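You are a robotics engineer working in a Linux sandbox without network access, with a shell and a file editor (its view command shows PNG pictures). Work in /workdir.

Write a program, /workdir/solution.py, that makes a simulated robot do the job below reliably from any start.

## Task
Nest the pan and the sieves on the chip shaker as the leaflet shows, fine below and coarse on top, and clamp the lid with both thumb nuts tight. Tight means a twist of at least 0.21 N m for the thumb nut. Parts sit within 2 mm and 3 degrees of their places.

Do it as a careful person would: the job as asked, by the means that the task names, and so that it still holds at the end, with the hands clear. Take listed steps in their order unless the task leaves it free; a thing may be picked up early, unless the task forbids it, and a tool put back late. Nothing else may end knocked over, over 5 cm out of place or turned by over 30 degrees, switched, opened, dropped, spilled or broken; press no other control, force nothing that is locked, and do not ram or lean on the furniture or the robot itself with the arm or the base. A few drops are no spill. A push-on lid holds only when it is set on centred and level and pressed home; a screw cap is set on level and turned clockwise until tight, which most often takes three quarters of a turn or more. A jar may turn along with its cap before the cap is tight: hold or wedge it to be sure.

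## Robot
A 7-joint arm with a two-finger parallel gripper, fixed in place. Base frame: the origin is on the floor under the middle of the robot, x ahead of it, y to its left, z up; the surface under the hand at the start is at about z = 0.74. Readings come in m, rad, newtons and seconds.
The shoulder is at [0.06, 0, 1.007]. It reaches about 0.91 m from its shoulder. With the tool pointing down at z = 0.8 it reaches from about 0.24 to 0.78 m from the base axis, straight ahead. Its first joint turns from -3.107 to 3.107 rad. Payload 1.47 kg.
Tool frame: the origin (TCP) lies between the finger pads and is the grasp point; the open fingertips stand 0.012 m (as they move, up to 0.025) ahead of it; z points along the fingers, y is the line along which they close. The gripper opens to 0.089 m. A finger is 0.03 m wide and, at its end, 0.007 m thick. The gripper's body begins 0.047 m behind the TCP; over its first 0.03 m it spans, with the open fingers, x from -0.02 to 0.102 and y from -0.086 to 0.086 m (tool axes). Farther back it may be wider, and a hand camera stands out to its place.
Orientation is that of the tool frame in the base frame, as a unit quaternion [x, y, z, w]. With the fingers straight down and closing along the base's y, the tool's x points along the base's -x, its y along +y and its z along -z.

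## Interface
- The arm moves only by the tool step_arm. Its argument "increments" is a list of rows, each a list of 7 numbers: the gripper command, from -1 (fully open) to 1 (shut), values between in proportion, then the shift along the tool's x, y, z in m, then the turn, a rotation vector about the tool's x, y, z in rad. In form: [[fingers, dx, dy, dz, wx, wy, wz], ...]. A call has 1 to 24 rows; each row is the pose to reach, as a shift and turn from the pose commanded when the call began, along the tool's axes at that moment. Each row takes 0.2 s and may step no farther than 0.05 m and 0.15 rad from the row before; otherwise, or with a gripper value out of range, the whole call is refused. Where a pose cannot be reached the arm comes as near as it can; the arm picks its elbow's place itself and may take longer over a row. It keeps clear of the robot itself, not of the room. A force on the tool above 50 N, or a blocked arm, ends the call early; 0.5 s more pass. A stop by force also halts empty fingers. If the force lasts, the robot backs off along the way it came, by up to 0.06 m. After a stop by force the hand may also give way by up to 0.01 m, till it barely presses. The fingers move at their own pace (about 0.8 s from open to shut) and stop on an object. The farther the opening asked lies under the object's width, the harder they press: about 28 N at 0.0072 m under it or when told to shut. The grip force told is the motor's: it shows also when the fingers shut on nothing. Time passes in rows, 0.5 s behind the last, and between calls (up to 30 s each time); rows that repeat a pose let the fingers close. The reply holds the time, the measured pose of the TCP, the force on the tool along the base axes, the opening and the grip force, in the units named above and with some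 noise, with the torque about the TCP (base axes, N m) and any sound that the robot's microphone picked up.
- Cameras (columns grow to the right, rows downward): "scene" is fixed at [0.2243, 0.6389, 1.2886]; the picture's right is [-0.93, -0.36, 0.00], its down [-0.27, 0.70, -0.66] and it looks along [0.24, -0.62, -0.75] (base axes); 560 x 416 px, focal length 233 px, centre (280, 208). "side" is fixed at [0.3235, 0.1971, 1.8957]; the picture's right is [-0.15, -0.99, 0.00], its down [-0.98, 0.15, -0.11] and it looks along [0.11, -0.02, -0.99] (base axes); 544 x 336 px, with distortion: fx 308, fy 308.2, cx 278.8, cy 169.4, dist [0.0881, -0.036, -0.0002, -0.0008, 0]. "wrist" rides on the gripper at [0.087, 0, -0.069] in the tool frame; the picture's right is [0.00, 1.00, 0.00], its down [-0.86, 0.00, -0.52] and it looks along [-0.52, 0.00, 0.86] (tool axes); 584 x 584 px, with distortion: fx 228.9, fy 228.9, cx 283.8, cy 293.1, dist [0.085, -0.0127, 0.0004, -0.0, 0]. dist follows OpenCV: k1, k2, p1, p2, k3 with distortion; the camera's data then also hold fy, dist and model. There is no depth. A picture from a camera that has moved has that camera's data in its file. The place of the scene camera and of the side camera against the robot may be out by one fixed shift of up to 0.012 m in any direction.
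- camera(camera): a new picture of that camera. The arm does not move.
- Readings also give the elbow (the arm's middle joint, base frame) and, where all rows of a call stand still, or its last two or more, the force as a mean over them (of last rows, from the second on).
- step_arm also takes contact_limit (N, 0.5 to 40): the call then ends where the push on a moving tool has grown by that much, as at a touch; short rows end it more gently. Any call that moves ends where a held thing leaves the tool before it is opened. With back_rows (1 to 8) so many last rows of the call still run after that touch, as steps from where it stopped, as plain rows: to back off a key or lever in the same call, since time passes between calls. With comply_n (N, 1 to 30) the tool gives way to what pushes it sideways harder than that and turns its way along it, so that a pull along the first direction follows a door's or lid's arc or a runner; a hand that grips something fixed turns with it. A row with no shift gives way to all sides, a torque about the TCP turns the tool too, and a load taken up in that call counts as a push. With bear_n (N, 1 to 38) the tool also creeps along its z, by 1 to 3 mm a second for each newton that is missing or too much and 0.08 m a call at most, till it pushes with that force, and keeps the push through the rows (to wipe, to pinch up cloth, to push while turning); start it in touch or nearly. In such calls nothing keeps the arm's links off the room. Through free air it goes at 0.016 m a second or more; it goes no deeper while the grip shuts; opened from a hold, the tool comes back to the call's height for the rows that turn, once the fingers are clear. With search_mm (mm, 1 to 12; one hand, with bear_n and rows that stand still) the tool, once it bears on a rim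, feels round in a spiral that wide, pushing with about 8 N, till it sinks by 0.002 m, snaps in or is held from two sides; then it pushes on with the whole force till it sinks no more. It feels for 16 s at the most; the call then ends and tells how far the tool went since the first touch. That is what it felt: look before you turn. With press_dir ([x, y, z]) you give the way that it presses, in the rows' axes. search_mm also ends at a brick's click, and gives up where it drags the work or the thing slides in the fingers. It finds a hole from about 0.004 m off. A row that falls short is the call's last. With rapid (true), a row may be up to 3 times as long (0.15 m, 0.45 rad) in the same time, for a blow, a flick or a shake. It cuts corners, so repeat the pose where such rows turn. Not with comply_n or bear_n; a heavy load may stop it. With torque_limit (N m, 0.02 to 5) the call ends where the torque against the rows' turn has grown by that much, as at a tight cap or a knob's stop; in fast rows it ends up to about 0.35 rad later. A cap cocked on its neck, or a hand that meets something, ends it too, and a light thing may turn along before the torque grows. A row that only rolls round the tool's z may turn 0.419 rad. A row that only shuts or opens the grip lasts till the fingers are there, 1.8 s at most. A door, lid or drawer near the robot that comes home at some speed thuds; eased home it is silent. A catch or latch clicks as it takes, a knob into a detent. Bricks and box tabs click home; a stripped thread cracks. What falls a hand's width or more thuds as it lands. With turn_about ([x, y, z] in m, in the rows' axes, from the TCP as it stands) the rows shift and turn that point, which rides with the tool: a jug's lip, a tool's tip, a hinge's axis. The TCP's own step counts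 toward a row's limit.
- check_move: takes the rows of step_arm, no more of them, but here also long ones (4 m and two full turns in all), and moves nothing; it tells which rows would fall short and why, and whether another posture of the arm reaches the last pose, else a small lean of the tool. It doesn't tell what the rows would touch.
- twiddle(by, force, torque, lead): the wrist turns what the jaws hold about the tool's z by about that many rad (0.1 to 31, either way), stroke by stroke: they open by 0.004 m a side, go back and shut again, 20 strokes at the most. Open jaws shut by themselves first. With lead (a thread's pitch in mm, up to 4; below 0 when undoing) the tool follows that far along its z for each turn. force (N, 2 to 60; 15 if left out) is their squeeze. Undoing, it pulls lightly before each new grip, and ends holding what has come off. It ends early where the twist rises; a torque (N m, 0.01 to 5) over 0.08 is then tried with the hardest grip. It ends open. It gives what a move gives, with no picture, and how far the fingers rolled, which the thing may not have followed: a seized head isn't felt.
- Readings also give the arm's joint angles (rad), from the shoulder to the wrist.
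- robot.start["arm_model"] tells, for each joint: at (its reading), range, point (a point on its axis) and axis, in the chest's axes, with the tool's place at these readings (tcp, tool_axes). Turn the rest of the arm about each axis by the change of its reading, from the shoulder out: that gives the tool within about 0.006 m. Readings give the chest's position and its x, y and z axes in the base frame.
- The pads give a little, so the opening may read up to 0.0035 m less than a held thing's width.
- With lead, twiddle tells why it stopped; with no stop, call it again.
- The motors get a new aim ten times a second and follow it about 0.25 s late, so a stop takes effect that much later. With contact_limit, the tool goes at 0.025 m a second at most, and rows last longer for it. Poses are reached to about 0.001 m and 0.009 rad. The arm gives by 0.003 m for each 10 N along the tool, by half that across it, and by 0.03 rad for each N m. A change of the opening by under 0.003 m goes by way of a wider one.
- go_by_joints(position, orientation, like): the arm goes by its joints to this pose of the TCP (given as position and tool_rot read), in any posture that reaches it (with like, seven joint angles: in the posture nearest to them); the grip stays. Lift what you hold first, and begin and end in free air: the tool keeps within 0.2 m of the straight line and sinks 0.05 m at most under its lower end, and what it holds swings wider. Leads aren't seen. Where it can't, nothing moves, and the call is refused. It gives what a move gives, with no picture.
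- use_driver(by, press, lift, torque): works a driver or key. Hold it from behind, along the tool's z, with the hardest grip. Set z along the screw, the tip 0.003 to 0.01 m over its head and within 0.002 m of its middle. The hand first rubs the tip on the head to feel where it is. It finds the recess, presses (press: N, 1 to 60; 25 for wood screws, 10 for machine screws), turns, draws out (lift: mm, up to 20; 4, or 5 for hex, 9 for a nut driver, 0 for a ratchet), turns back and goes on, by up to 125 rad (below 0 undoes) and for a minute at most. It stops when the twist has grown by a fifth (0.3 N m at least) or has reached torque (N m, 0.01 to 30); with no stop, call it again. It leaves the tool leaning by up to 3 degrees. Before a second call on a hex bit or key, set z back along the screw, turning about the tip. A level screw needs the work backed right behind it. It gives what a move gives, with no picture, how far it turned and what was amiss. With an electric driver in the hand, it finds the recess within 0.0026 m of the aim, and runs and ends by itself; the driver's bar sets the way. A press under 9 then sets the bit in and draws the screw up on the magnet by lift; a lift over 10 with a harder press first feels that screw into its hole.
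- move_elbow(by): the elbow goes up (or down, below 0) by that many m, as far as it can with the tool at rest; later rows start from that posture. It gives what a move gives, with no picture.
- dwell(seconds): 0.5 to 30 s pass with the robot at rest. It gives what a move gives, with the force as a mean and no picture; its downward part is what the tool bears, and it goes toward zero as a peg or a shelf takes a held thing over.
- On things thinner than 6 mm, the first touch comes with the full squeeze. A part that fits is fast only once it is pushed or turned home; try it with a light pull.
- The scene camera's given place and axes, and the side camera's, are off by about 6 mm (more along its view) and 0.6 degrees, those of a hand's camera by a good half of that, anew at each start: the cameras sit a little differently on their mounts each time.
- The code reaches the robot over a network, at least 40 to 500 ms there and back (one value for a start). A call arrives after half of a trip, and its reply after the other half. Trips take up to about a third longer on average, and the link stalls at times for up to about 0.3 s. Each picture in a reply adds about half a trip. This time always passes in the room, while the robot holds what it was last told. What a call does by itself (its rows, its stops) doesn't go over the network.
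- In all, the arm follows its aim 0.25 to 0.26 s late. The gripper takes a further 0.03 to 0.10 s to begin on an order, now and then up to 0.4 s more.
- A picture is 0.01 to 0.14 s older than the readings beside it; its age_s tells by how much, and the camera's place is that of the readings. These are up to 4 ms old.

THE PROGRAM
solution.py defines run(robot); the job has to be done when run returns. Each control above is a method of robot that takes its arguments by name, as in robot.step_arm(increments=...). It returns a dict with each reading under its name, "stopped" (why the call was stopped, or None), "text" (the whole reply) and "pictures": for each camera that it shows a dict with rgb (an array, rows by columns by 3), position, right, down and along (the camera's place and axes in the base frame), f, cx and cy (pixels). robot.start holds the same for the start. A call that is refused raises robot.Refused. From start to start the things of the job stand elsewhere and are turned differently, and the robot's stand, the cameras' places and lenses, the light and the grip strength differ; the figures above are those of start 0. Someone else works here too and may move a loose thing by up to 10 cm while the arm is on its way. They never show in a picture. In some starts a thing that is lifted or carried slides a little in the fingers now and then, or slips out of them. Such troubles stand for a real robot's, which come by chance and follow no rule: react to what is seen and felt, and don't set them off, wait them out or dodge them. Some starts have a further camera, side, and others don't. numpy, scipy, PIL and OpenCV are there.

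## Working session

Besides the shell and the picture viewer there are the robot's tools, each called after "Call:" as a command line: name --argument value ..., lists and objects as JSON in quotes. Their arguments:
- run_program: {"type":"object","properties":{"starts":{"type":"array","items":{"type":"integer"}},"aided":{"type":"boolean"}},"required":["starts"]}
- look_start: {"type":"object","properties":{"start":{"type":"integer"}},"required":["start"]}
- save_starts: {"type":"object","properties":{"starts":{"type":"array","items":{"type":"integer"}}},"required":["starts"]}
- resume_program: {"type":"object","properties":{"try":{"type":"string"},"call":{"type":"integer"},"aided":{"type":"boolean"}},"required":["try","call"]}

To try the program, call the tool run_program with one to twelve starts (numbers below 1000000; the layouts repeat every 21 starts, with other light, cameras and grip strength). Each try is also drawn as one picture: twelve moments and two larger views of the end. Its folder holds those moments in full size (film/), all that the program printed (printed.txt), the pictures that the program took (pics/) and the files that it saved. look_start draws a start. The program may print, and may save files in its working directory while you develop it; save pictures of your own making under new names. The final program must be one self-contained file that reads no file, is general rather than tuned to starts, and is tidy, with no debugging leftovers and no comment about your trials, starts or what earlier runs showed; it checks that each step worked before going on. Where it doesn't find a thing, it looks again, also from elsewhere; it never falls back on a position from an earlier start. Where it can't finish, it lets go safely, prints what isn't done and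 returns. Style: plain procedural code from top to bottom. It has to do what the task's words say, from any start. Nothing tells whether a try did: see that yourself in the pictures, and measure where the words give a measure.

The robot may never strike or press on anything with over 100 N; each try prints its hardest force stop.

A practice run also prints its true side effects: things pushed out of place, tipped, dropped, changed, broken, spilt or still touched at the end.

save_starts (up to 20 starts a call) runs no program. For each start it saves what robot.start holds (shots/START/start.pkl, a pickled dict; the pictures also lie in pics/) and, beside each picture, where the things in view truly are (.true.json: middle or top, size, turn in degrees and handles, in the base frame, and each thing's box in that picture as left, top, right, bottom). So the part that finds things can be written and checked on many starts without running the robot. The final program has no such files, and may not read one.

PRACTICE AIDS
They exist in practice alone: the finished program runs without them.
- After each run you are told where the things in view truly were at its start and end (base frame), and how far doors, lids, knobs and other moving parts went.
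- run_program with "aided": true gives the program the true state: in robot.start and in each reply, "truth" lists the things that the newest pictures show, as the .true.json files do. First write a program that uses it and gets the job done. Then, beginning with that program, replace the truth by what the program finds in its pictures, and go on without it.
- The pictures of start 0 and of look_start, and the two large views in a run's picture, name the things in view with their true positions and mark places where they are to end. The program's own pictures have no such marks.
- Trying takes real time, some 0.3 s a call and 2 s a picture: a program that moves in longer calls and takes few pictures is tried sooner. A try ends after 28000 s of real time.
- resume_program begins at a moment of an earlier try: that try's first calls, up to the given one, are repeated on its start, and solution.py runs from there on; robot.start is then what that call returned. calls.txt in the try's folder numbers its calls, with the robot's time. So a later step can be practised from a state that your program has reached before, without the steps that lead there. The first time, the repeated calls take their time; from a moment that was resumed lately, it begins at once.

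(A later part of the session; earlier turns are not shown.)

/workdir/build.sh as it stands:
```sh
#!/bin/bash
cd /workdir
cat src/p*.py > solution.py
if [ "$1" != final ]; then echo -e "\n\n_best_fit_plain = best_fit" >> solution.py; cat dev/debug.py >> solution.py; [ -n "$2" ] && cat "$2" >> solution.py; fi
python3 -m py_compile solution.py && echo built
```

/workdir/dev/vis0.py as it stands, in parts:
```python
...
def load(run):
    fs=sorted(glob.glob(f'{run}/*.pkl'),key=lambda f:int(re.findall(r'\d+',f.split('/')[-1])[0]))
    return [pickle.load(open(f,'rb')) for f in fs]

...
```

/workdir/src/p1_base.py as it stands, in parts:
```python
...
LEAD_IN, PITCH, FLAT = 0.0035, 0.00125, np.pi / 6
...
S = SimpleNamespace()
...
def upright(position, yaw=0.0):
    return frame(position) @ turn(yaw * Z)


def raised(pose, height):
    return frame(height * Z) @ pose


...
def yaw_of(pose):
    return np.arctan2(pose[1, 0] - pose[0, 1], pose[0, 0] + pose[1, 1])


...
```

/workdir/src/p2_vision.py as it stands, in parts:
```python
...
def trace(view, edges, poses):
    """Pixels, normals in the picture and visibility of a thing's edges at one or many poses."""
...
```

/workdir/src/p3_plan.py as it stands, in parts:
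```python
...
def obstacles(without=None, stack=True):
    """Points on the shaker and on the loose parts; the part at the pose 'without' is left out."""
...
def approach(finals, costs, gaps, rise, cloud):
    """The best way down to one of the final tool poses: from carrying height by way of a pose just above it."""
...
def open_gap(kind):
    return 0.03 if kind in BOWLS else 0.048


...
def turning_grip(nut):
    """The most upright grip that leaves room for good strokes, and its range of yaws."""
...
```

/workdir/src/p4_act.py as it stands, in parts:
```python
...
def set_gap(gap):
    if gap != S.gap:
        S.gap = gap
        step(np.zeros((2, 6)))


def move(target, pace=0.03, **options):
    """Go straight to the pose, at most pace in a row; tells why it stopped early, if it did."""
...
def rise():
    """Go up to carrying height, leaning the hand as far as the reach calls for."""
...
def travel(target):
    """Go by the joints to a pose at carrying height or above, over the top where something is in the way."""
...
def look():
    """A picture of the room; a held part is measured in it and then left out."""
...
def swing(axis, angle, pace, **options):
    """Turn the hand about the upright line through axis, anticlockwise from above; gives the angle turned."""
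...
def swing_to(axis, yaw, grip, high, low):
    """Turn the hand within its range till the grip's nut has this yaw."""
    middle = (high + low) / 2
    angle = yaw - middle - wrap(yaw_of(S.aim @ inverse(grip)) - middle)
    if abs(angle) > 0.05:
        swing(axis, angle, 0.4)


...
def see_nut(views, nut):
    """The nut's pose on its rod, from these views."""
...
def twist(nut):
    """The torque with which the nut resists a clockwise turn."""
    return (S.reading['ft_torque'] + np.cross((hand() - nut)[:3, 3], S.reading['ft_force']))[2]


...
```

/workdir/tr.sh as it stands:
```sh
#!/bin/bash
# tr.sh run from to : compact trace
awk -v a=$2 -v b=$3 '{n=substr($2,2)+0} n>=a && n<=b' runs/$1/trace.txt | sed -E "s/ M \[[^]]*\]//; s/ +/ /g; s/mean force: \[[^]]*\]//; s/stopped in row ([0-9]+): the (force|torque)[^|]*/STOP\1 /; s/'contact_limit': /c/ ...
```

View /workdir/pics/r046_a.png

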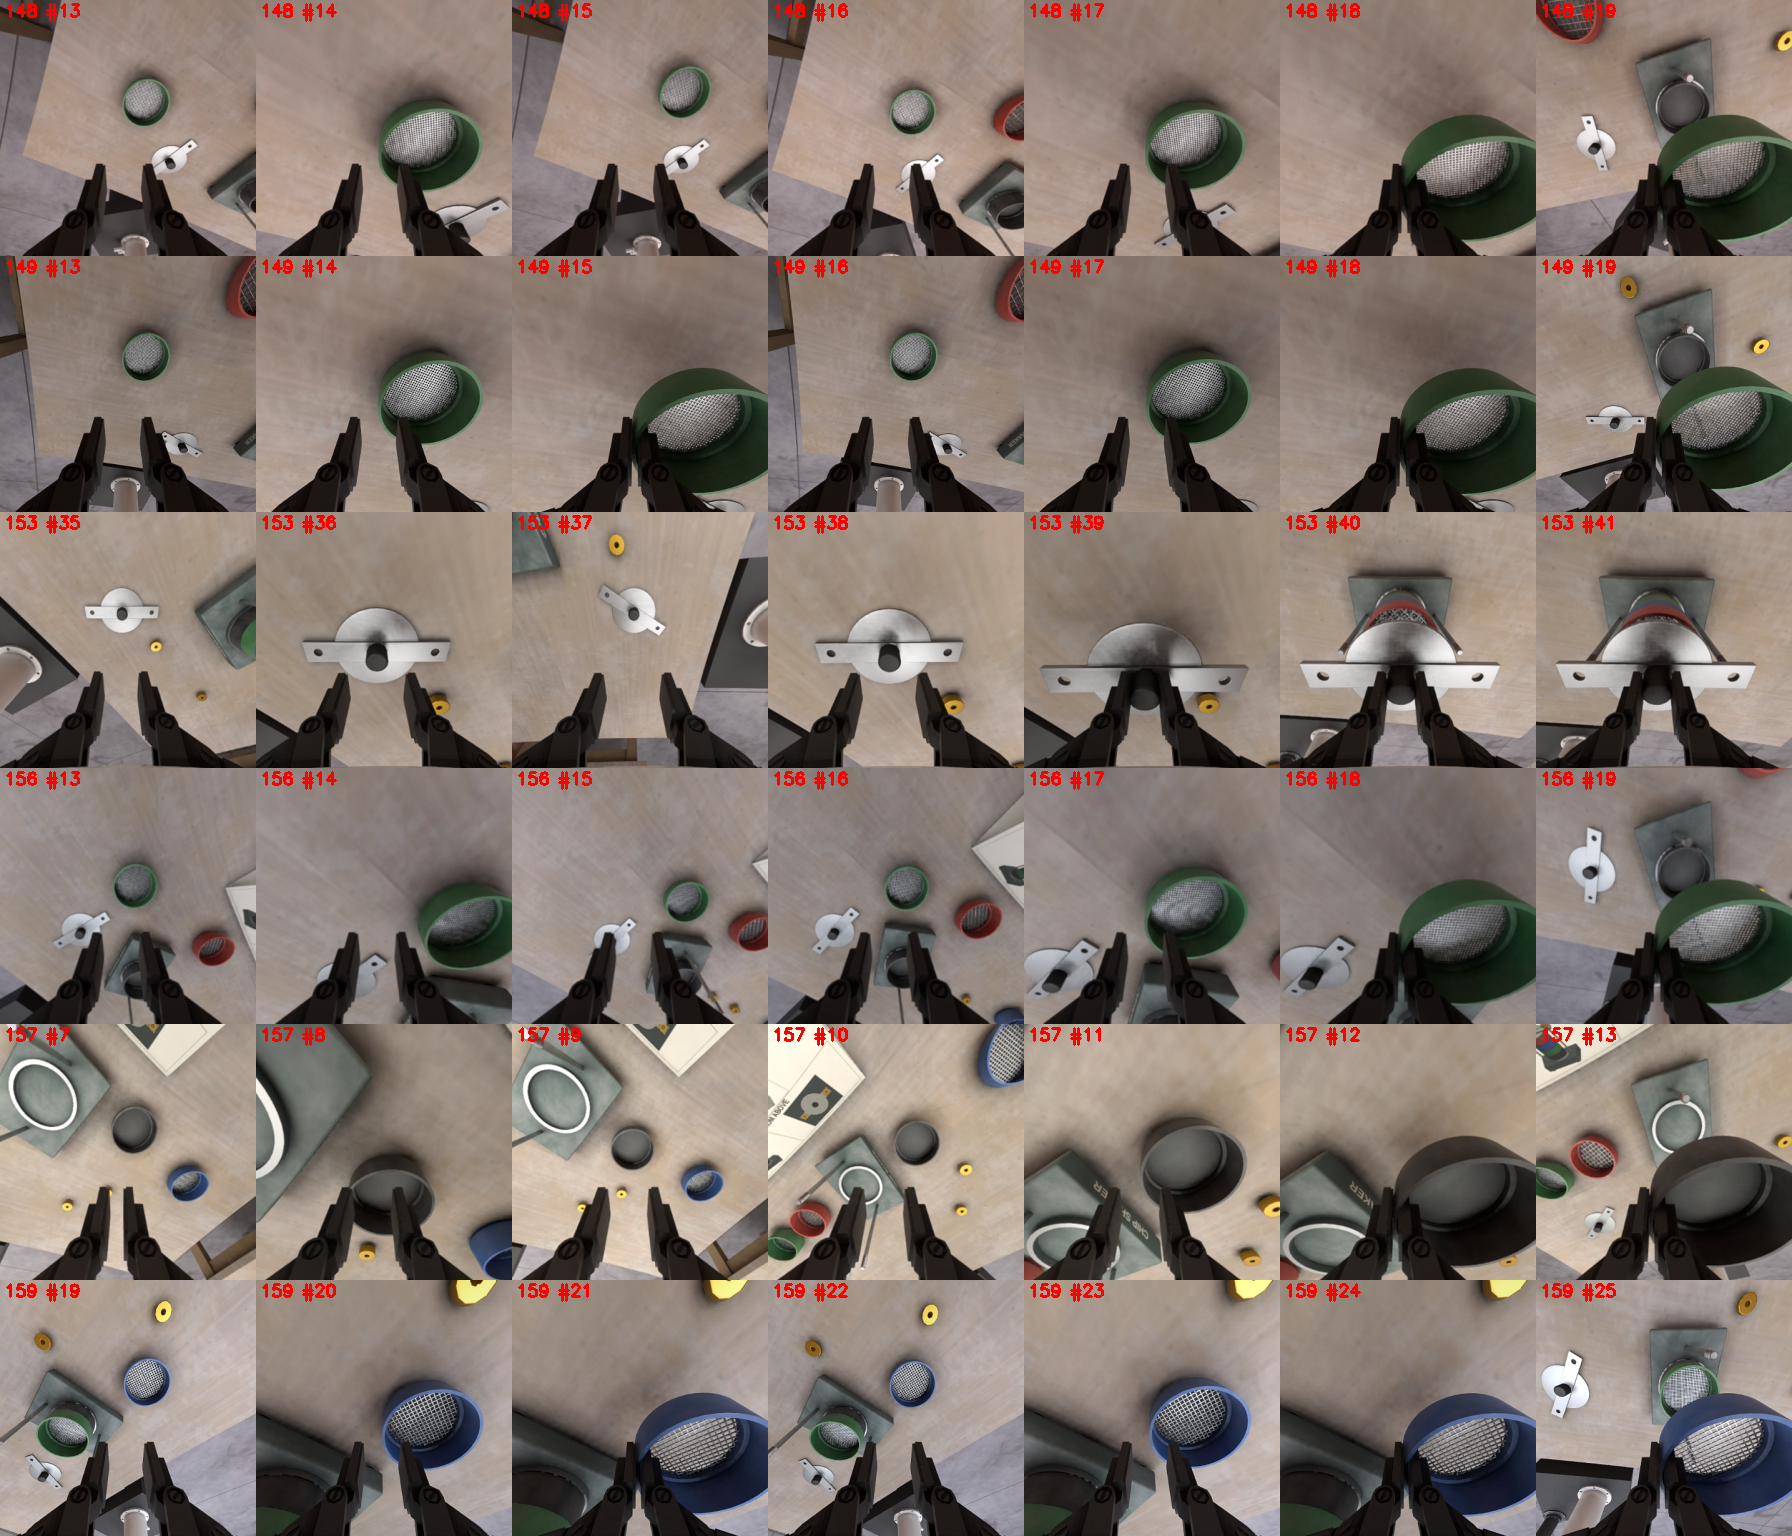

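View /workdir/pics/r046_b.png

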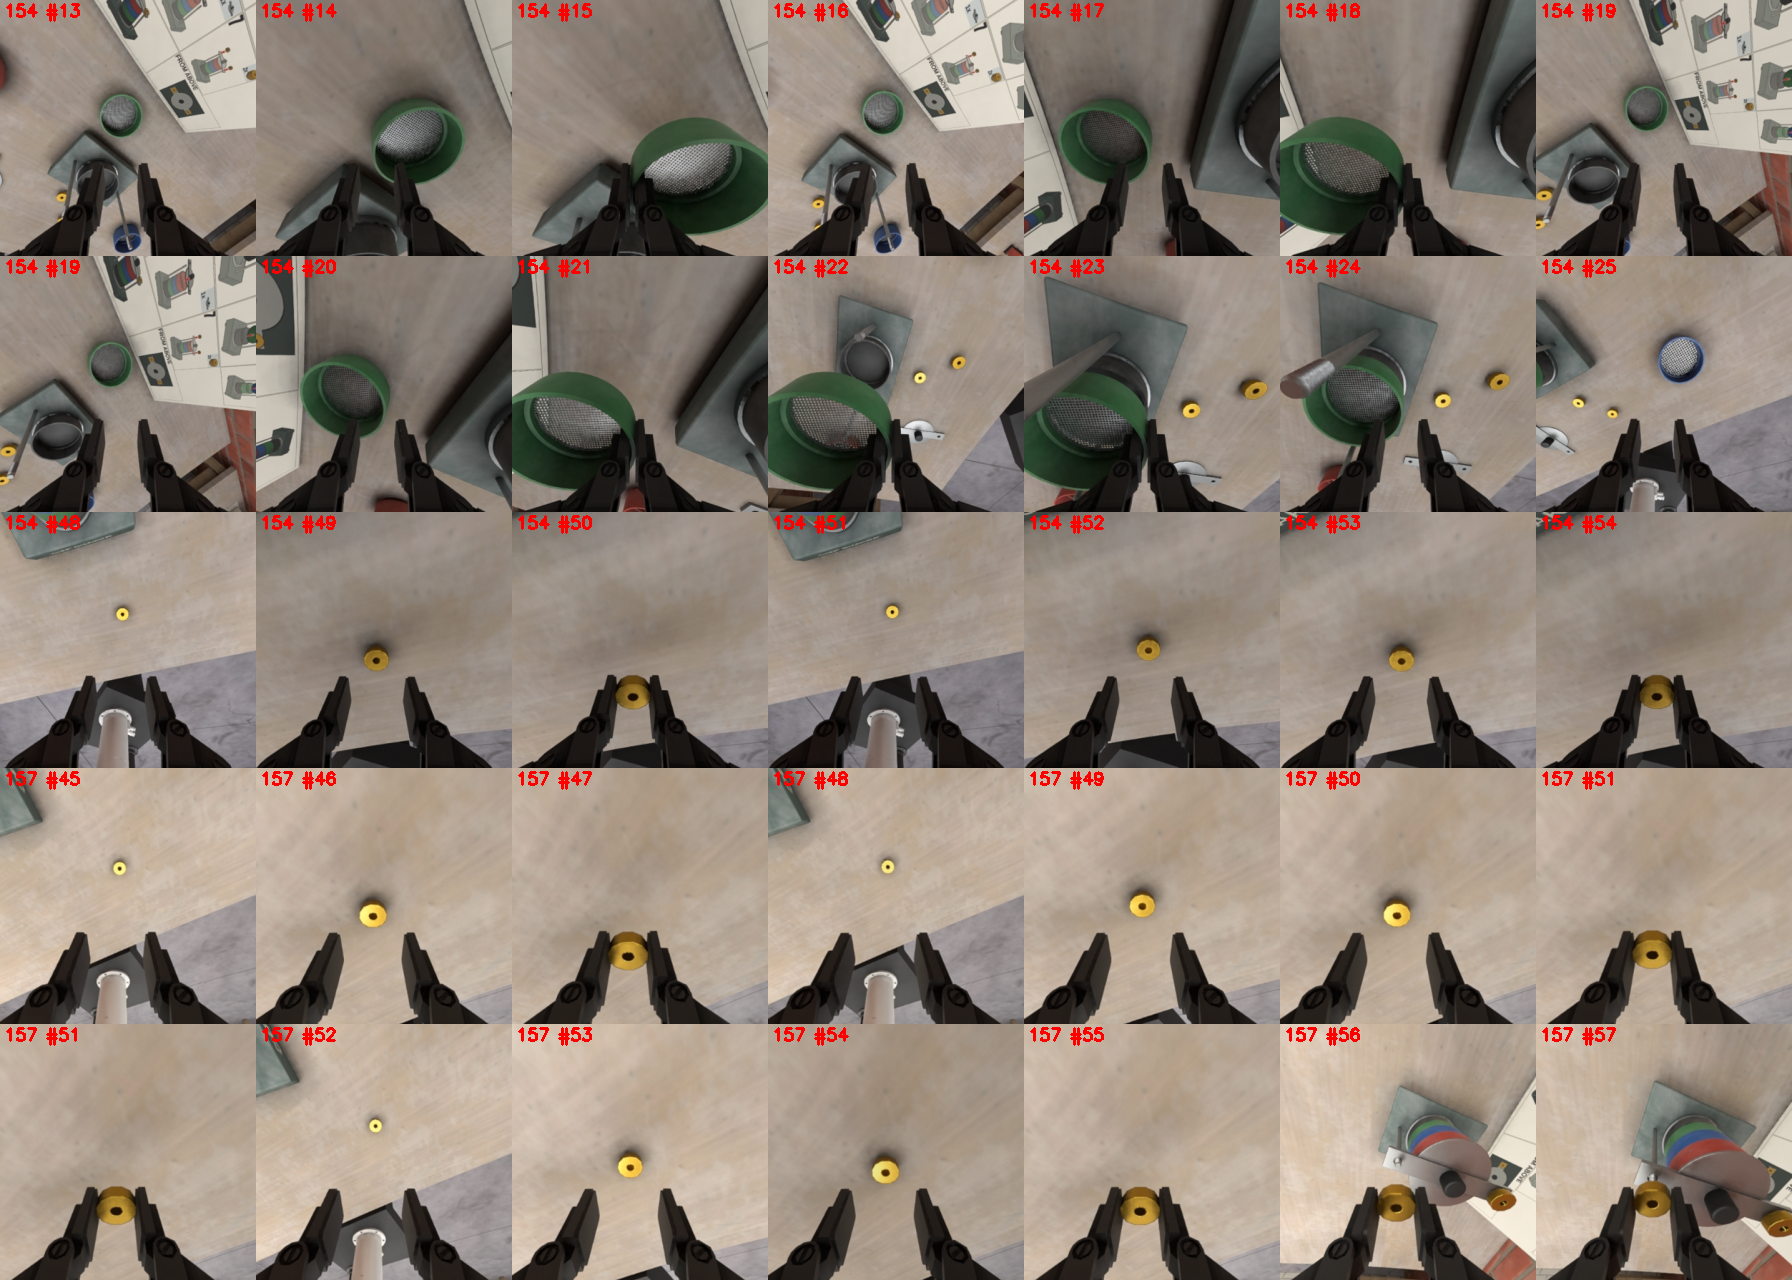

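```bash
cd /workdir && cat t52.py; ls runs/044_start147; ./tr.sh 044_start147 440 600 170 | tail -32; head -c $(stat -c %s solution.py) runs/044_start147/solution.py | cmp - solution.py && echo "044 = final source + tracing"; cmp runs/046_start159/solution.py solution.py && echo "046 = final"
```

```text
# final lid offset against the calibrated shaker, from the three closing views; also right after it was set down
exec(open('dev/util.py').read())
for run in sorted(sum((glob.glob(a) for a in sys.argv[1:]),[])):
    fs=sorted(glob.glob(run+'/v*.pkl'))[-3:]
    vs=[dbg(f) for f in fs]
    if 'check_work' not in vs[-1].where: continue
    lid,sc=best_fit(vs,'lid',(S.shaker@S.lid)[None],FREE)
    nuts=[refine(vs,'nut',see_nut(vs,n),FREE*(1,1,1,0,0,1)) for n in S.nuts]
    mid=(nuts[0]+nuts[1])[:3,3]/2
    R=S.shaker[:3,:3]
    print(run[5:],'set',(S.lid[:2,3]*1000).round(1),'end vs shaker',((lid-S.shaker)[:3,3]@R*1000)[:2].round(1),'vs nuts',((lid[:3,3]-mid)@R*1000)[:2].round(1),'= %.1f'%(1000*np.linalg.norm((lid[:3,3]-mid)[:2])),'yaw %.2f'%np.degrees(wrap(yaw_of(lid)-yaw_of(S.shaker),np.pi)),'tilt %.1f'%np.degrees(tilt_of(lid)),'far %.2f'%how_far(S.shaker))
calls.txt
film
film.png
pics
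printed.txt
solution.py
trace.txt
v000.pkl
v001.pkl
v002.pkl
v003.pkl
v004.pkl
v005.pkl
v006.pkl
v007.pkl
v008.pkl
v009.pkl
v010.pkl
v011.pkl
v012.pkl
v013.pkl
v014.pkl
v015.pkl
v016.pkl
v017.pkl
v018.pkl
v019.pkl
v020.pkl
v021.pkl
v022.pkl
v023.pkl
v024.pkl
v025.pkl
v026.pkl
v027.pkl
v028.pkl
v029.pkl
v030.pkl
v031.pkl
v032.pkl
v033.pkl
v034.pkl
v035.pkl
v036.pkl
v037.pkl
v038.pkl
v039.pkl
v040.pkl
v041.pkl
v042.pkl
v043.pkl
v044.pkl
v045.pkl
v046.pkl
v047.pkl
v048.pkl
v049.pkl
v050.pkl
v051.pkl
v052.pkl
v053.pkl
v054.pkl
v055.pkl
v056.pkl
v057.pkl
v058.pkl
v059.pkl
v060.pkl
v061.pkl
v062.pkl
v063.pkl
v064.pkl
v065.pkl
v066.pkl
v067.pkl
v068.pkl
v069.pkl
v070.pkl
 875.7 #446 step 2 <.7269 .0578 .9646 y99.7 t0.2 v> e [0.4, -0.7, -0.1] F [-0.4, 0.1, 1.2] g .0439 
 875.7 #446 < tighten = True
 875.7 #446 > tighten [<.6222 .1573 .9353 y-26.9 t0.0>]
 875.7 #446 < turning_grip = [<.0000 .0000 .0288 y0.0 t0.0 v>, 2.1727, -1.6273]
 878.2 #447 step 4 <.7285 .0582 .9952 y99.7 t0.2 v> e [2.0, -0.3, 0.5] F [-0.7, 0.5, 0.0] g .0439 
 879.7 #448 step 3 <.7257 .0591 1.0295 y99.7 t4.9 v> e [-0.8, 0.6, 0.3] F [0.6, -0.6, 0.5] g .0439 
 881.4 #449 go_b 0 <.6227 .1577 1.0297 y124.5 t0.0 v> e [0.5, 0.4, 0.5] F [0.8, 0.1, 0.1] g .0439 
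 882.9 #450 step 3 <.6216 .1571 .9844 y124.5 t0.0 v> e [-0.6, -0.2, 0.3] F [0.7, -0.5, 0.7] g .0439 
 885.3 #451 step 7 {c4} <.6229 .1563 .9645 y124.5 t0.0 v> e [0.7, -1.0, 0.4] F [-0.3, 0.2, -0.8] g .0439 
 885.3 #452 look 67 
 885.3 #452 < best_fit = [<.6222 .1573 .9343 y-26.2 t0.0>, .6971]
 885.3 #452 < see_nut = <.6222 .1573 .9343 y-26.2 t0.0>
 885.3 #452 > stroke [<.6222 .1573 .9353 y-26.2 t0.0>, [<.0000 .0000 .0288 y0.0 t0.0 v>, 2.1727, -1.6273], .3800, .0300, .2900]
 887.3 #453 step 2 <.6230 .1570 .9651 y123.9 t0.0 v> e [0.8, -0.3, 1.0] F [0.6, -0.5, 0.0] g .0439 
 889.0 #454 step 2 <.6222 .1567 .9650 y124.1 t0.2 v> e [0.0, -0.6, 0.9] F [-1.6, -1.5, 0.9] g .0292 
 890.2 #455 step 14 {t.2609823936487703} <.6221 .1568 .9649 y123.5 t0.3 v> e [-0.1, -0.5, 0.8] F [-0.2, 1.1, -0.4] g .0292 STOP2 
 890.2 #455 < stroke = [<.6222 .1573 .9353 y123.5 t0.0>, True]
 891.9 #456 step 4 <.6221 .1565 .9649 y112.3 t0.3 v> e [-0.0, -0.1, -0.1] F [0.2, 0.1, 0.1] g 0.03 
 893.5 #457 step 2 <.6221 .1565 .9649 y112.2 t0.3 v> e [-0.0, -0.1, -0.1] F [0.2, -0.2, 0.1] g .0442 
 893.5 #457 < tighten = True
 895.2 #458 step 4 <.6239 .1551 1.0286 y112.2 t0.3 v> e [1.8, -1.5, -0.6] F [0.8, -0.2, 0.7] g .0442 
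 900.3 #459 go_b 0 <.6750 .1081 1.0495 y-98.9 t0.2 v> e [0.4, 0.2, 0.3] F [0.6, -0.3, 0.6] g .0442 
 900.3 #460 look 68 
 904.2 #461 go_b 0 <.6750 .1077 1.0493 y10.1 t0.1 v> e [0.4, -0.2, 0.1] F [-0.3, -0.4, 0.9] g .0442 
 904.2 #462 look 69 
 908.1 #463 go_b 0 <.6750 .1081 1.0494 y118.8 t0.1 v> e [0.4, 0.2, 0.2] F [0.5, -0.9, -0.4] g .0442 
 908.1 #464 look 70 
 908.1 #464 < best_fit = [<.6753 .1081 .9282 y-42.4 t1.9>, .5887]
 908.1 #464 < best_fit = [<.7270 .0586 .9346 y-62.2 t0.0>, .7805]
 908.1 #464 < see_nut = <.7270 .0586 .9346 y-62.2 t0.0>
 908.1 #464 < best_fit = [<.6222 .1573 .9348 y-28.7 t0.0>, .8018]
 908.1 #464 < see_nut = <.6222 .1573 .9348 y-28.7 t0.0>
044 = final source + tracing
046 = final
```

```bash
cd /workdir && grep -n "#45[56] " runs/044_start147/trace.txt | cut -c1-420; sed -n 1,80p dev/debug.py
```

```text
842: 890.2 #455     step 14 {'torque_limit': 0.2609823936487703} <0.6221 0.1568 0.9649 y123.5 t0.3 v> e [-0.1, -0.5, 0.8] F [-0.2, 1.1, -0.4] M [-0.05, 0.23, 0.03] g 0.0292 stopped in row 2: the torque grew by the amount as 
843: 890.2 #455    < stroke  = [<0.6222 0.1573 0.9353 y123.5 t0.0>, True]
844: 891.9 #456    step 4  <0.6221 0.1565 0.9649 y112.3 t0.3 v> e [-0.0, -0.1, -0.1] F [0.2, 0.1, 0.1] M [-0.05, 0.13, 0.14] g 0.03  


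# ======== practice-only tracing (not part of the final program)
import pickle as _pickle, time as _time, traceback as _tb, sys as _sys
np.set_printoptions(precision=4, suppress=True, linewidth=200)
_D = SimpleNamespace(seat={}, n=0, depth=0, calls=0, truth=None, out=open('trace.txt', 'w', buffering=1))
def _log(*a):
    print(f"{S.reading['t']:6.1f} #{_D.calls:<4d}" + ' ' * _D.depth, *a, file=_D.out)
def _fmt(v):
    if isinstance(v, np.ndarray) and v.shape == (4, 4):
        return f"<{v[0,3]:.4f} {v[1,3]:.4f} {v[2,3]:.4f} y{np.degrees(yaw_of(v if v[2,2]>0 else v@DOWN)):.1f} t{np.degrees(tilt_of(v)):.1f}{'' if v[2,2]>0 else ' v'}>"
    if isinstance(v, SimpleNamespace):
        return f"way({_fmt(v.final)} c{v.clear:.3f})" if hasattr(v, 'final') else f'view{getattr(v,"n","")}'
    if isinstance(v, (list, tuple)): return '[' + ', '.join(map(_fmt, v)) + ']'
    if isinstance(v, np.ndarray): return str(v) if v.size < 8 else f'arr{v.shape}'
    if isinstance(v, (float, np.floating)): return f'{v:.4f}'
    return str(v)[:60]
def _trace(name, args=True, enter=True):
    if name not in globals(): return
    f = globals()[name]
    def g(*a, **k):
        if enter: _log('>', name, _fmt(a) if args else '')
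        _D.depth += 1
        try: r = f(*a, **k)
        except BaseException as e:
            _D.depth -= 1; _log('!', name, repr(e)); raise
        _D.depth -= 1
        if r is not None or not enter: _log('<', name, '' if enter or not args else _fmt(a), '=', _fmt(r))
        return r
    globals()[name] = g
_command = command
def command(name, aim, **k):
    try: return _command(name, aim, **k)
    finally:
        _D.calls += 1
        r = S.reading
        if r['gripper_force'] > 5: _D.grip = r['gripper_force']
        extra = [l for l in r['text'].split('\n') if l.split(':')[0] not in ('t','position','tool_rot','ft_force','ft_torque','finger_gap','gripper_force','joint angles','elbow','chest position','chest axes',"joints allow a turn about the tool's z of",'stopped','truth') and not l.startswith('stopped')]
        _log(name[:4], len(k.get('increments', [])), {a: b for a, b in k.items() if a in ('contact_limit','torque_limit','search_mm','bear_n')} or '', _fmt(hand()), 'e', np.round((hand()-aim)[:3,3]*1000,1).tolist(), 'F', r['ft_force'], 'M', r['ft_torque'], 'g', r['finger_gap'], (r['stopped'] or '')[:50], ' | '.join(extra)[:250])
def snapshot():
    r = S.robot.camera(camera='wrist'); _D.calls += 1
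    pic = r['pictures']['wrist']
    state = {k: v for k, v in S.reading.items() if k not in ('pictures', 'truth')}
    jpg = cv2.imencode('.png', pic['rgb'])[1]
    _pickle.dump(dict(pic={k: v for k, v in pic.items() if k != 'rgb'}, png=jpg, state=state, truth=r.get('truth'),
                      S={k: v for k, v in vars(S).items() if k not in ('robot', 'reading')}, where=[f.name for f in _tb.extract_stack() if f.name not in ('g',)][-6:]), open(f'v{_D.n:03d}.pkl', 'wb'))
    view = make_view(pic, S.reading); view.n = _D.n; _D.n += 1
    tr = ''
    if r.get('truth'):
        old = _D.truth or {}
        for t in r['truth']:
            key = (t['name'], tuple(t['centre']), t['tilt'])
            if key not in old: tr += f" {t['name']}{t['centre']}y{t['yaw']}t{t['tilt']}"
            old[key] = 1
        _D.truth = old
    _log('look', view.n, tr)
    return view
for _n in ('survey','take_stock','locate','grasp','insert','bring','stack','set_down','fetch','start_nut','run_down','tighten','stroke','bring_closer','set_aside','fit_part','get_clear'): _trace(_n)
for _n in ('way_inward','best_fit','note_parts','choose_grip','calibrate','see_nut','turning_grip','see_on_stack','shaker_stays'): _trace(_n, args=_n in ('choose_grip',), enter=False)
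_find = find
def find(*a, **k):
    global best_fit
    keep, best_fit = best_fit, _best_fit_plain
    try: return _find(*a, **k)
    finally: best_fit = keep
_calibrate = calibrate
def calibrate(*a):
    global best_fit
    keep, best_fit = best_fit, _best_fit_plain
    try: return _calibrate(*a)
    finally:
        best_fit = keep; _log('mount', S.mount[:3, 3], 'table', S.table)
_see_load = see_load
def see_load(*a):
    r = _see_load(*a); _log('load', S.load[:3, 3], 'axis', S.load[:3,2], r); return r
_run = run
def run(robot):
    try: _run(robot)
    except Exception:
        print(_tb.format_exc()[-900:])
```

```bash
cd /workdir && cat > dev/ex20.py <<'E'
# practice: after the job, read the true tilts and load each nut slowly
def _all():
    T = {}
    for cam in S.robot.start['pictures']:
        for t in S.robot.camera(camera=cam)['truth']: T[(t['name'], tuple(t['centre']))] = t
    return list(T.values())
def _nut_yaw(nut):
    T = [t for t in _all() if t['name'] == 'thumb nut' and np.linalg.norm(np.array(t['centre'][:2]) - nut[:2, 3]) < 0.02]
    return T[0]['yaw'] if T else None
_do_job = do_job
def do_job():
    _do_job()
    print('TILT', [(t['name'][:6], t['tilt']) for t in _all()])
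    for nut in S.nuts:
        turning = grip, high, low = turning_grip(nut)
        finals = np.array([upright(nut[:3, 3], yaw) @ grip for yaw in np.linspace(high, (high + low) / 2, 5)])
        way = approach(finals, np.arange(5.0), [open_gap('nut')] * 5, 0.03, obstacles(stack=False))
        travel(way.hover); y0 = _nut_yaw(nut); move(raised(way.final, 0.02)); move(way.final, 0.004, contact_limit=4)
        n = upright(nut[:3, 3], yaw_of(see_nut([look()], nut)))
        start = high - (high - yaw_of(n)) % FLAT
        n = upright(n[:3, 3], start); swing_to(n[:3, 3], start, *turning); move(n @ grip)
        S.reading = S.robot.dwell(seconds=1); zero = twist(n)
        set_gap(0); out = []
        for k in range(14):
            swing(n[:3, 3], -0.004, 0.03)
            S.reading = S.robot.dwell(seconds=1); out.append(round(float(twist(n) - zero), 2))
            if np.mean(out[-2:]) > 0.25: break
        set_gap(0.044); rise()
        print('NUT yaw before', y0, 'after', _nut_yaw(nut), 'twist', out)
E
./build.sh dbg dev/ex20.py
```

```text
built
```

Call:
run_program --starts '[147,150,157]' --aided true

```text
start 147: the program ran to its end; ended at 972 s after 534 calls; force stops 0; side effects: none; picture: runs/047_start147/film.png
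truly, at the start (base frame, m): chip shaker middle [0.674, 0.108, 0.844], turned 137.0 degrees; catch pan middle [0.679, -0.118, 0.761], turned -83.0 degrees; fine sieve middle [0.409, 0.519, 0.761], turned 47.0 degrees; medium sieve middle [0.64, -0.309, 0.761], turned -22.0 degrees; coarse sieve middle [0.728, 0.378, 0.761], turned -45.0 degrees; clamp lid middle [0.53, 0.349, 0.755], turned -14.0 degrees; thumb nut middle [0.493, 0.047, 0.748], turned -170.0 degrees; thumb nut middle [0.385, -0.18, 0.748], turned -145.0 degrees
truly, at the end (base frame, m): chip shaker middle [0.674, 0.108, 0.844], turned 137.0 degrees; catch pan middle [0.674, 0.108, 0.807], turned -142.0 degrees; fine sieve middle [0.674, 0.108, 0.841], turned -29.0 degrees; medium sieve middle [0.674, 0.108, 0.875], turned 12.0 degrees; coarse sieve middle [0.674, 0.108, 0.909], turned -130.0 degrees; clamp lid middle [0.674, 0.109, 0.945], turned -43.0 degrees; thumb nut middle [0.727, 0.059, 0.944], turned -119.0 degrees; thumb nut middle [0.622, 0.157, 0.944], turned -13.0 degrees; leaflet middle [0.928, 0.174, 0.873], turned -90.0 degrees
TILT [('chip s', 0), ('catch ', 0), ('fine s', 0), ('medium', 0), ('coarse', 0), ('clamp ', 0), ('thumb ', 0), ('thumb ', 0), ('leafle', 0)]
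NUT yaw before -119.0 after -119.0 twist [-0.06, -0.14, -0.09, -0.06, -0.02, -0.05, -0.09, 0.03, -0.07, 0.01, 0.03, -0.04, 0.08, 0.01]
NUT yaw before -12.0 after -13.0 twist [0.1, 0.09, 0.09, 0.1, 0.07, 0.09, 0.1, 0.06, 0.07, 0.09, 0.05, 0.07, 0.1, 0.06]
Done: the stack is nested and both nuts are tight.
end t 969.8 views 66 cpu 38

start 150: the program ran to its end; ended at 1186 s after 707 calls; force stops 0; side effects: none; picture: runs/047_start150/film.png
truly, at the start (base frame, m): chip shaker middle [0.678, -0.291, 0.844], turned 101.0 degrees; catch pan middle [0.397, -0.44, 0.761], turned 130.0 degrees; fine sieve middle [0.635, 0.22, 0.761], turned -12.0 degrees; medium sieve middle [0.643, -0.588, 0.761], turned -147.0 degrees; coarse sieve middle [0.63, -0.011, 0.761], turned 159.0 degrees; clamp lid middle [0.354, -0.014, 0.755], turned -160.0 degrees; thumb nut middle [0.407, -0.218, 0.748], turned 36.0 degrees; thumb nut middle [0.454, -0.136, 0.748], turned 168.0 degrees
truly, at the end (base frame, m): chip shaker middle [0.678, -0.291, 0.844], turned 101.0 degrees; catch pan middle [0.679, -0.292, 0.807], turned 111.0 degrees; fine sieve middle [0.679, -0.292, 0.841], turned -92.0 degrees; medium sieve middle [0.678, -0.292, 0.875], turned -91.0 degrees; coarse sieve middle [0.677, -0.291, 0.909], turned -144.0 degrees; clamp lid middle [0.679, -0.291, 0.945], turned -78.0 degrees; thumb nut middle [0.693, -0.362, 0.944], turned 66.0 degrees; thumb nut middle [0.664, -0.221, 0.944], turned -110.0 degrees; leaflet middle [0.89, -0.311, 0.873], turned -92.0 degrees
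TILT [('chip s', 0), ('catch ', 0), ('fine s', 0), ('medium', 0), ('coarse', 0), ('clamp ', 0), ('thumb ', 0), ('thumb ', 0), ('leafle', 0)]
NUT yaw before 65.0 after 66.0 twist [-0.14, -0.14, -0.01, 0.03, -0.02, -0.18, -0.1, -0.16, 0.08, 0.1, -0.06, 0.12, 0.12, 0.11]
NUT yaw before -109.0 after -110.0 twist [0.09, 0.08, 0.12, 0.07, 0.12, 0.12, 0.1, 0.16, 0.05, 0.12, 0.1, 0.11, 0.13, 0.12]
Done: the stack is nested and both nuts are tight.
end t 1184.4 views 88 cpu 54

start 157: the program ran to its end; ended at 1039 s after 553 calls; force stops 0; side effects: none; picture: runs/047_start157/film.png
truly, at the start (base frame, m): chip shaker middle [0.678, -0.11, 0.844], turned -13.0 degrees; catch pan middle [0.711, -0.284, 0.761], turned 63.0 degrees; fine sieve middle [0.7, 0.247, 0.761], turned -70.0 degrees; medium sieve middle [0.662, -0.5, 0.761], turned -75.0 degrees; coarse sieve middle [0.7, 0.101, 0.761], turned 5.0 degrees; clamp lid middle [0.484, 0.269, 0.755], turned 119.0 degrees; thumb nut middle [0.519, -0.32, 0.748], turned 40.0 degrees; thumb nut middle [0.42, -0.241, 0.748], turned 120.0 degrees
truly, at the end (base frame, m): chip shaker middle [0.678, -0.11, 0.844], turned -13.0 degrees; catch pan middle [0.678, -0.11, 0.807], turned 5.0 degrees; fine sieve middle [0.678, -0.11, 0.841], turned -129.0 degrees; medium sieve middle [0.678, -0.11, 0.875], turned 18.0 degrees; coarse sieve middle [0.678, -0.11, 0.909], turned -23.0 degrees; clamp lid middle [0.679, -0.111, 0.945], turned 167.0 degrees; thumb nut middle [0.749, -0.126, 0.944], turned 94.0 degrees; thumb nut middle [0.608, -0.094, 0.944], turned -126.0 degrees; leaflet middle [0.944, -0.087, 0.873], turned -94.0 degrees
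TILT [('chip s', 0), ('catch ', 0), ('fine s', 0), ('medium', 0), ('coarse', 0), ('clamp ', 0), ('thumb ', 0), ('thumb ', 0), ('leafle', 0)]
NUT yaw before 94.0 after 94.0 twist [-0.03, -0.04, -0.02, -0.03, 0.18, 0.1, 0.02, 0.1, 0.03, 0.18, 0.01, 0.08, 0.13, 0.19]
NUT yaw before -125.0 after -126.0 twist [-0.04, 0.02, 0.02, -0.0, 0.07, 0.1, 0.12, 0.18, 0.04, 0.02, 0.06, 0.1, 0.16, 0.16]
Done: the stack is nested and both nuts are tight.
end t 1037.4 views 64 cpu 36
```

```bash
cd /workdir && cat > t61.py <<'E'
import sys,glob,pickle,re,numpy as np
for run in sorted(glob.glob(sys.argv[1])):
    txt=open(run+'/trace.txt').read().split('\n')
    rows={}
    for i,l in enumerate(txt):
        if '> tighten' in l:
            xy=np.array(list(map(float,re.search(r'<(\S+) (\S+) ',l).groups())))
            blk=txt[i:i+40]; end=next(j for j,b in enumerate(blk) if '< tighten' in b); blk=blk[:end+1]
            n=int(next(re.search(r'look (\d+)',b).group(1) for b in blk if ' look ' in b))
            T=[t for t in pickle.load(open(f'{run}/v{n:03d}.pkl','rb'))['truth'] if t['name']=='thumb nut' and np.linalg.norm(np.array(t['centre'][:2])-xy)<0.02]
            s=next(b for b in blk if 'torque_limit' in b)
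            lim=float(re.search(r"limit': ([\d.]+)",s).group(1)); row=re.search(r'stopped in row (\d+)',s)
            rows.setdefault(tuple(xy),[]).append(f"y{T[0]['yaw']:.0f} lim{lim:.2f} {'stop@'+row.group(1) if row else 'free'}")
    for k,v in rows.items(): print(run[-3:],' | '.join(v))
E
python3 t61.py 'runs/047_*'
python3 - <<'E'
s=open('/workdir/dev/ex20.py').read()
a=s.index("        n = upright(nut[:3, 3], yaw_of(see_nut")
s=s[:a]+'''        out = []
        for limit in (0.21, 0.21, 0.25, 0.3, 0.35, 0.4, 0.5):
            n = upright(nut[:3, 3], yaw_of(see_nut([look()], nut)))
            start = high - (high - yaw_of(n)) % FLAT
            n = upright(n[:3, 3], start); swing_to(n[:3, 3], start, *turning); move(n @ grip)
            set_gap(0)
            turned, stopped = swing(n[:3, 3], -0.3, 0.015, torque_limit=limit)
            set_gap(0.044)
            out.append(f"{limit}: {'stop' if stopped else 'FREE'} hand {np.degrees(turned):.1f} yaw {_nut_yaw(nut)}")
        rise()
        print('NUT yaw before', y0, '|', ' | '.join(out))
'''
open('/workdir/dev/ex21.py','w').write(s)
E
./build.sh dbg dev/ex21.py
```

```text
147 y48 lim0.26 free | y26 lim0.30 free | y12 lim0.27 stop@9 | y-8 lim0.23 stop@2 | y-11 lim0.30 stop@3 | y-12 lim0.27 stop@3 | y-12 lim0.37 stop@3
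147 y-64 lim0.30 free | y-86 lim0.32 free | y-106 lim0.31 free | y-109 lim0.32 stop@4 | y-117 lim0.35 stop@3 | y-118 lim0.28 stop@3 | y-119 lim0.32 stop@5
150 y-47 lim0.29 free | y-69 lim0.28 free | y-85 lim0.30 stop@11 | y-107 lim0.34 stop@6 | y-107 lim0.33 free | y-108 lim0.27 stop@4 | y-108 lim0.29 stop@3 | y-108 lim0.24 stop@3 | y-108 lim0.28 stop@3 | y-109 lim0.26 stop@3 | y-109 lim0.27 stop@3
150 y119 lim0.29 free | y97 lim0.26 free | y76 lim0.24 stop@2 | y70 lim0.37 free | y69 lim0.34 free | y68 lim0.35 free | y68 lim0.32 free | y67 lim0.33 stop@3 | y67 lim0.27 stop@3 | y66 lim0.39 free | y66 lim0.22 stop@2
157 y-68 lim0.27 free | y-90 lim0.30 free | y-110 lim0.23 stop@4 | y-124 lim0.29 stop@3 | y-125 lim0.32 stop@3 | y-125 lim0.27 stop@3
157 y150 lim0.30 free | y129 lim0.29 free | y108 lim0.21 stop@3 | y96 lim0.33 stop@8 | y95 lim0.30 stop@4 | y94 lim0.34 stop@4
built
```

Call:
run_program --starts '[147,150,155]' --aided true

```text
start 147: the program ran to its end; ended at 1056 s after 596 calls; force stops 0; side effects: none; picture: runs/048_start147/film.png
truly, at the start (base frame, m): chip shaker middle [0.674, 0.108, 0.844], turned 137.0 degrees; catch pan middle [0.679, -0.118, 0.761], turned -83.0 degrees; fine sieve middle [0.409, 0.519, 0.761], turned 47.0 degrees; medium sieve middle [0.64, -0.309, 0.761], turned -22.0 degrees; coarse sieve middle [0.728, 0.378, 0.761], turned -45.0 degrees; clamp lid middle [0.53, 0.349, 0.755], turned -14.0 degrees; thumb nut middle [0.493, 0.047, 0.748], turned -170.0 degrees; thumb nut middle [0.385, -0.18, 0.748], turned -145.0 degrees
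truly, at the end (base frame, m): chip shaker middle [0.674, 0.108, 0.844], turned 137.0 degrees; catch pan middle [0.675, 0.109, 0.807], turned -137.0 degrees; fine sieve middle [0.675, 0.108, 0.841], turned -25.0 degrees; medium sieve middle [0.675, 0.108, 0.875], turned 10.0 degrees; coarse sieve middle [0.674, 0.108, 0.909], turned -132.0 degrees; clamp lid middle [0.675, 0.108, 0.945], turned -43.0 degrees; thumb nut middle [0.727, 0.059, 0.944], turned -98.0 degrees; thumb nut middle [0.622, 0.157, 0.944], turned -15.0 degrees; leaflet middle [0.928, 0.174, 0.873], turned -90.0 degrees
TILT [('chip s', 0), ('catch ', 0), ('fine s', 0), ('medium', 0), ('coarse', 0), ('clamp ', 0), ('thumb ', 0), ('thumb ', 0), ('leafle', 0)]
NUT yaw before -95.0 | 0.21: stop hand -2.8 yaw -95.0 | 0.21: stop hand -0.1 yaw -95.0 | 0.25: stop hand -5.9 yaw -95.0 | 0.3: stop hand -7.4 yaw -95.0 | 0.35: stop hand -3.2 yaw -96.0 | 0.4: stop hand -11.8 yaw -96.0 | 0.5: FREE hand -16.9 yaw -98.0
NUT yaw before -13.0 | 0.21: stop hand -0.7 yaw -13.0 | 0.21: stop hand -1.2 yaw -13.0 | 0.25: stop hand -1.5 yaw -13.0 | 0.3: stop hand -0.2 yaw -14.0 | 0.35: stop hand -6.3 yaw -14.0 | 0.4: stop hand -8.1 yaw -14.0 | 0.5: FREE hand -17.2 yaw -15.0
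Done: the stack is nested and both nuts are tight.
end t 1056.3 views 80 cpu 42

start 150: the program ran to its end; ended at 1029 s after 619 calls; force stops 0; side effects: none; picture: runs/048_start150/film.png
truly, at the start (base frame, m): chip shaker middle [0.678, -0.291, 0.844], turned 101.0 degrees; catch pan middle [0.397, -0.44, 0.761], turned 130.0 degrees; fine sieve middle [0.635, 0.22, 0.761], turned -12.0 degrees; medium sieve middle [0.643, -0.588, 0.761], turned -147.0 degrees; coarse sieve middle [0.63, -0.011, 0.761], turned 159.0 degrees; clamp lid middle [0.354, -0.014, 0.755], turned -160.0 degrees; thumb nut middle [0.407, -0.218, 0.748], turned 36.0 degrees; thumb nut middle [0.454, -0.136, 0.748], turned 168.0 degrees
truly, at the end (base frame, m): chip shaker middle [0.678, -0.291, 0.844], turned 101.0 degrees; catch pan middle [0.678, -0.291, 0.807], turned 112.0 degrees; fine sieve middle [0.679, -0.291, 0.841], turned -108.0 degrees; medium sieve middle [0.679, -0.291, 0.875], turned -88.0 degrees; coarse sieve middle [0.679, -0.291, 0.909], turned -161.0 degrees; clamp lid middle [0.679, -0.291, 0.945], turned -79.0 degrees; thumb nut middle [0.693, -0.362, 0.944], turned 65.0 degrees; thumb nut middle [0.664, -0.221, 0.944], turned -111.0 degrees; leaflet middle [0.89, -0.311, 0.873], turned -92.0 degrees
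TILT [('chip s', 0), ('catch ', 0), ('fine s', 0), ('medium', 0), ('coarse', 0), ('clamp ', 0), ('thumb ', 0), ('thumb ', 0), ('leafle', 0)]
NUT yaw before 69.0 | 0.21: stop hand -0.5 yaw 69.0 | 0.21: stop hand -0.3 yaw 69.0 | 0.25: stop hand -1.8 yaw 69.0 | 0.3: stop hand -2.3 yaw 68.0 | 0.35: FREE hand -17.2 yaw 67.0 | 0.4: FREE hand -17.2 yaw 66.0 | 0.5: FREE hand -17.2 yaw 65.0
NUT yaw before -108.0 | 0.21: stop hand -0.7 yaw -109.0 | 0.21: stop hand -0.9 yaw -109.0 | 0.25: stop hand -3.0 yaw -109.0 | 0.3: stop hand -3.7 yaw -109.0 | 0.35: stop hand -10.1 yaw -109.0 | 0.4: stop hand -8.5 yaw -110.0 | 0.5: FREE hand -17.2 yaw -111.0
Done: the stack is nested and both nuts are tight.
end t 1028.7 views 81 cpu 48

start 155: the program ran to its end; ended at 763 s after 561 calls; force stops 0; side effects: none; picture: runs/048_start155/film.png
truly, at the start (base frame, m): chip shaker middle [0.383, -0.402, 0.844], turned 13.0 degrees; catch pan middle [0.641, -0.284, 0.761], turned 140.0 degrees; fine sieve middle [0.739, 0.166, 0.761], turned -25.0 degrees; medium sieve middle [0.727, -0.569, 0.761], turned -114.0 degrees; coarse sieve middle [0.683, -0.06, 0.761], turned -51.0 degrees; clamp lid middle [0.446, 0.041, 0.755], turned -100.0 degrees; thumb nut middle [0.463, -0.19, 0.748], turned 102.0 degrees; thumb nut middle [0.576, -0.146, 0.748], turned 10.0 degrees
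truly, at the end (base frame, m): chip shaker middle [0.383, -0.402, 0.844], turned 13.0 degrees; catch pan middle [0.384, -0.402, 0.807], turned -174.0 degrees; fine sieve middle [0.384, -0.402, 0.841], turned -57.0 degrees; medium sieve middle [0.384, -0.402, 0.875], turned -178.0 degrees; coarse sieve middle [0.383, -0.402, 0.909], turned -98.0 degrees; clamp lid middle [0.384, -0.403, 0.945], turned -167.0 degrees; thumb nut middle [0.453, -0.386, 0.944], turned 168.0 degrees; thumb nut middle [0.313, -0.418, 0.944], turned 30.0 degrees
TILT [('chip s', 0), ('catch ', 0), ('fine s', 0), ('medium', 0), ('coarse', 0), ('clamp ', 0), ('thumb ', 0), ('thumb ', 0)]
NUT yaw before 169.0 | 0.21: stop hand -0.6 yaw 169.0 | 0.21: stop hand -0.1 yaw 169.0 | 0.25: stop hand -0.5 yaw 169.0 | 0.3: stop hand -0.4 yaw 169.0 | 0.35: stop hand -0.7 yaw 169.0 | 0.4: stop hand -0.5 yaw 169.0 | 0.5: stop hand -3.4 yaw 168.0
NUT yaw before 32.0 | 0.21: stop hand 0.1 yaw 32.0 | 0.21: stop hand -1.0 yaw 32.0 | 0.25: stop hand 0.7 yaw 32.0 | 0.3: FREE hand -17.2 yaw 32.0 | 0.35: stop hand -2.7 yaw 32.0 | 0.4: stop hand -5.0 yaw 31.0 | 0.5: FREE hand -17.2 yaw 30.0
Done: the stack is nested and both nuts are tight.
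end t 763.1 views 79 cpu 41
```

```bash
cd /workdir && ./build.sh final && cmp solution.py dev/final_046.py && echo identical
```

```text
built
identical
```

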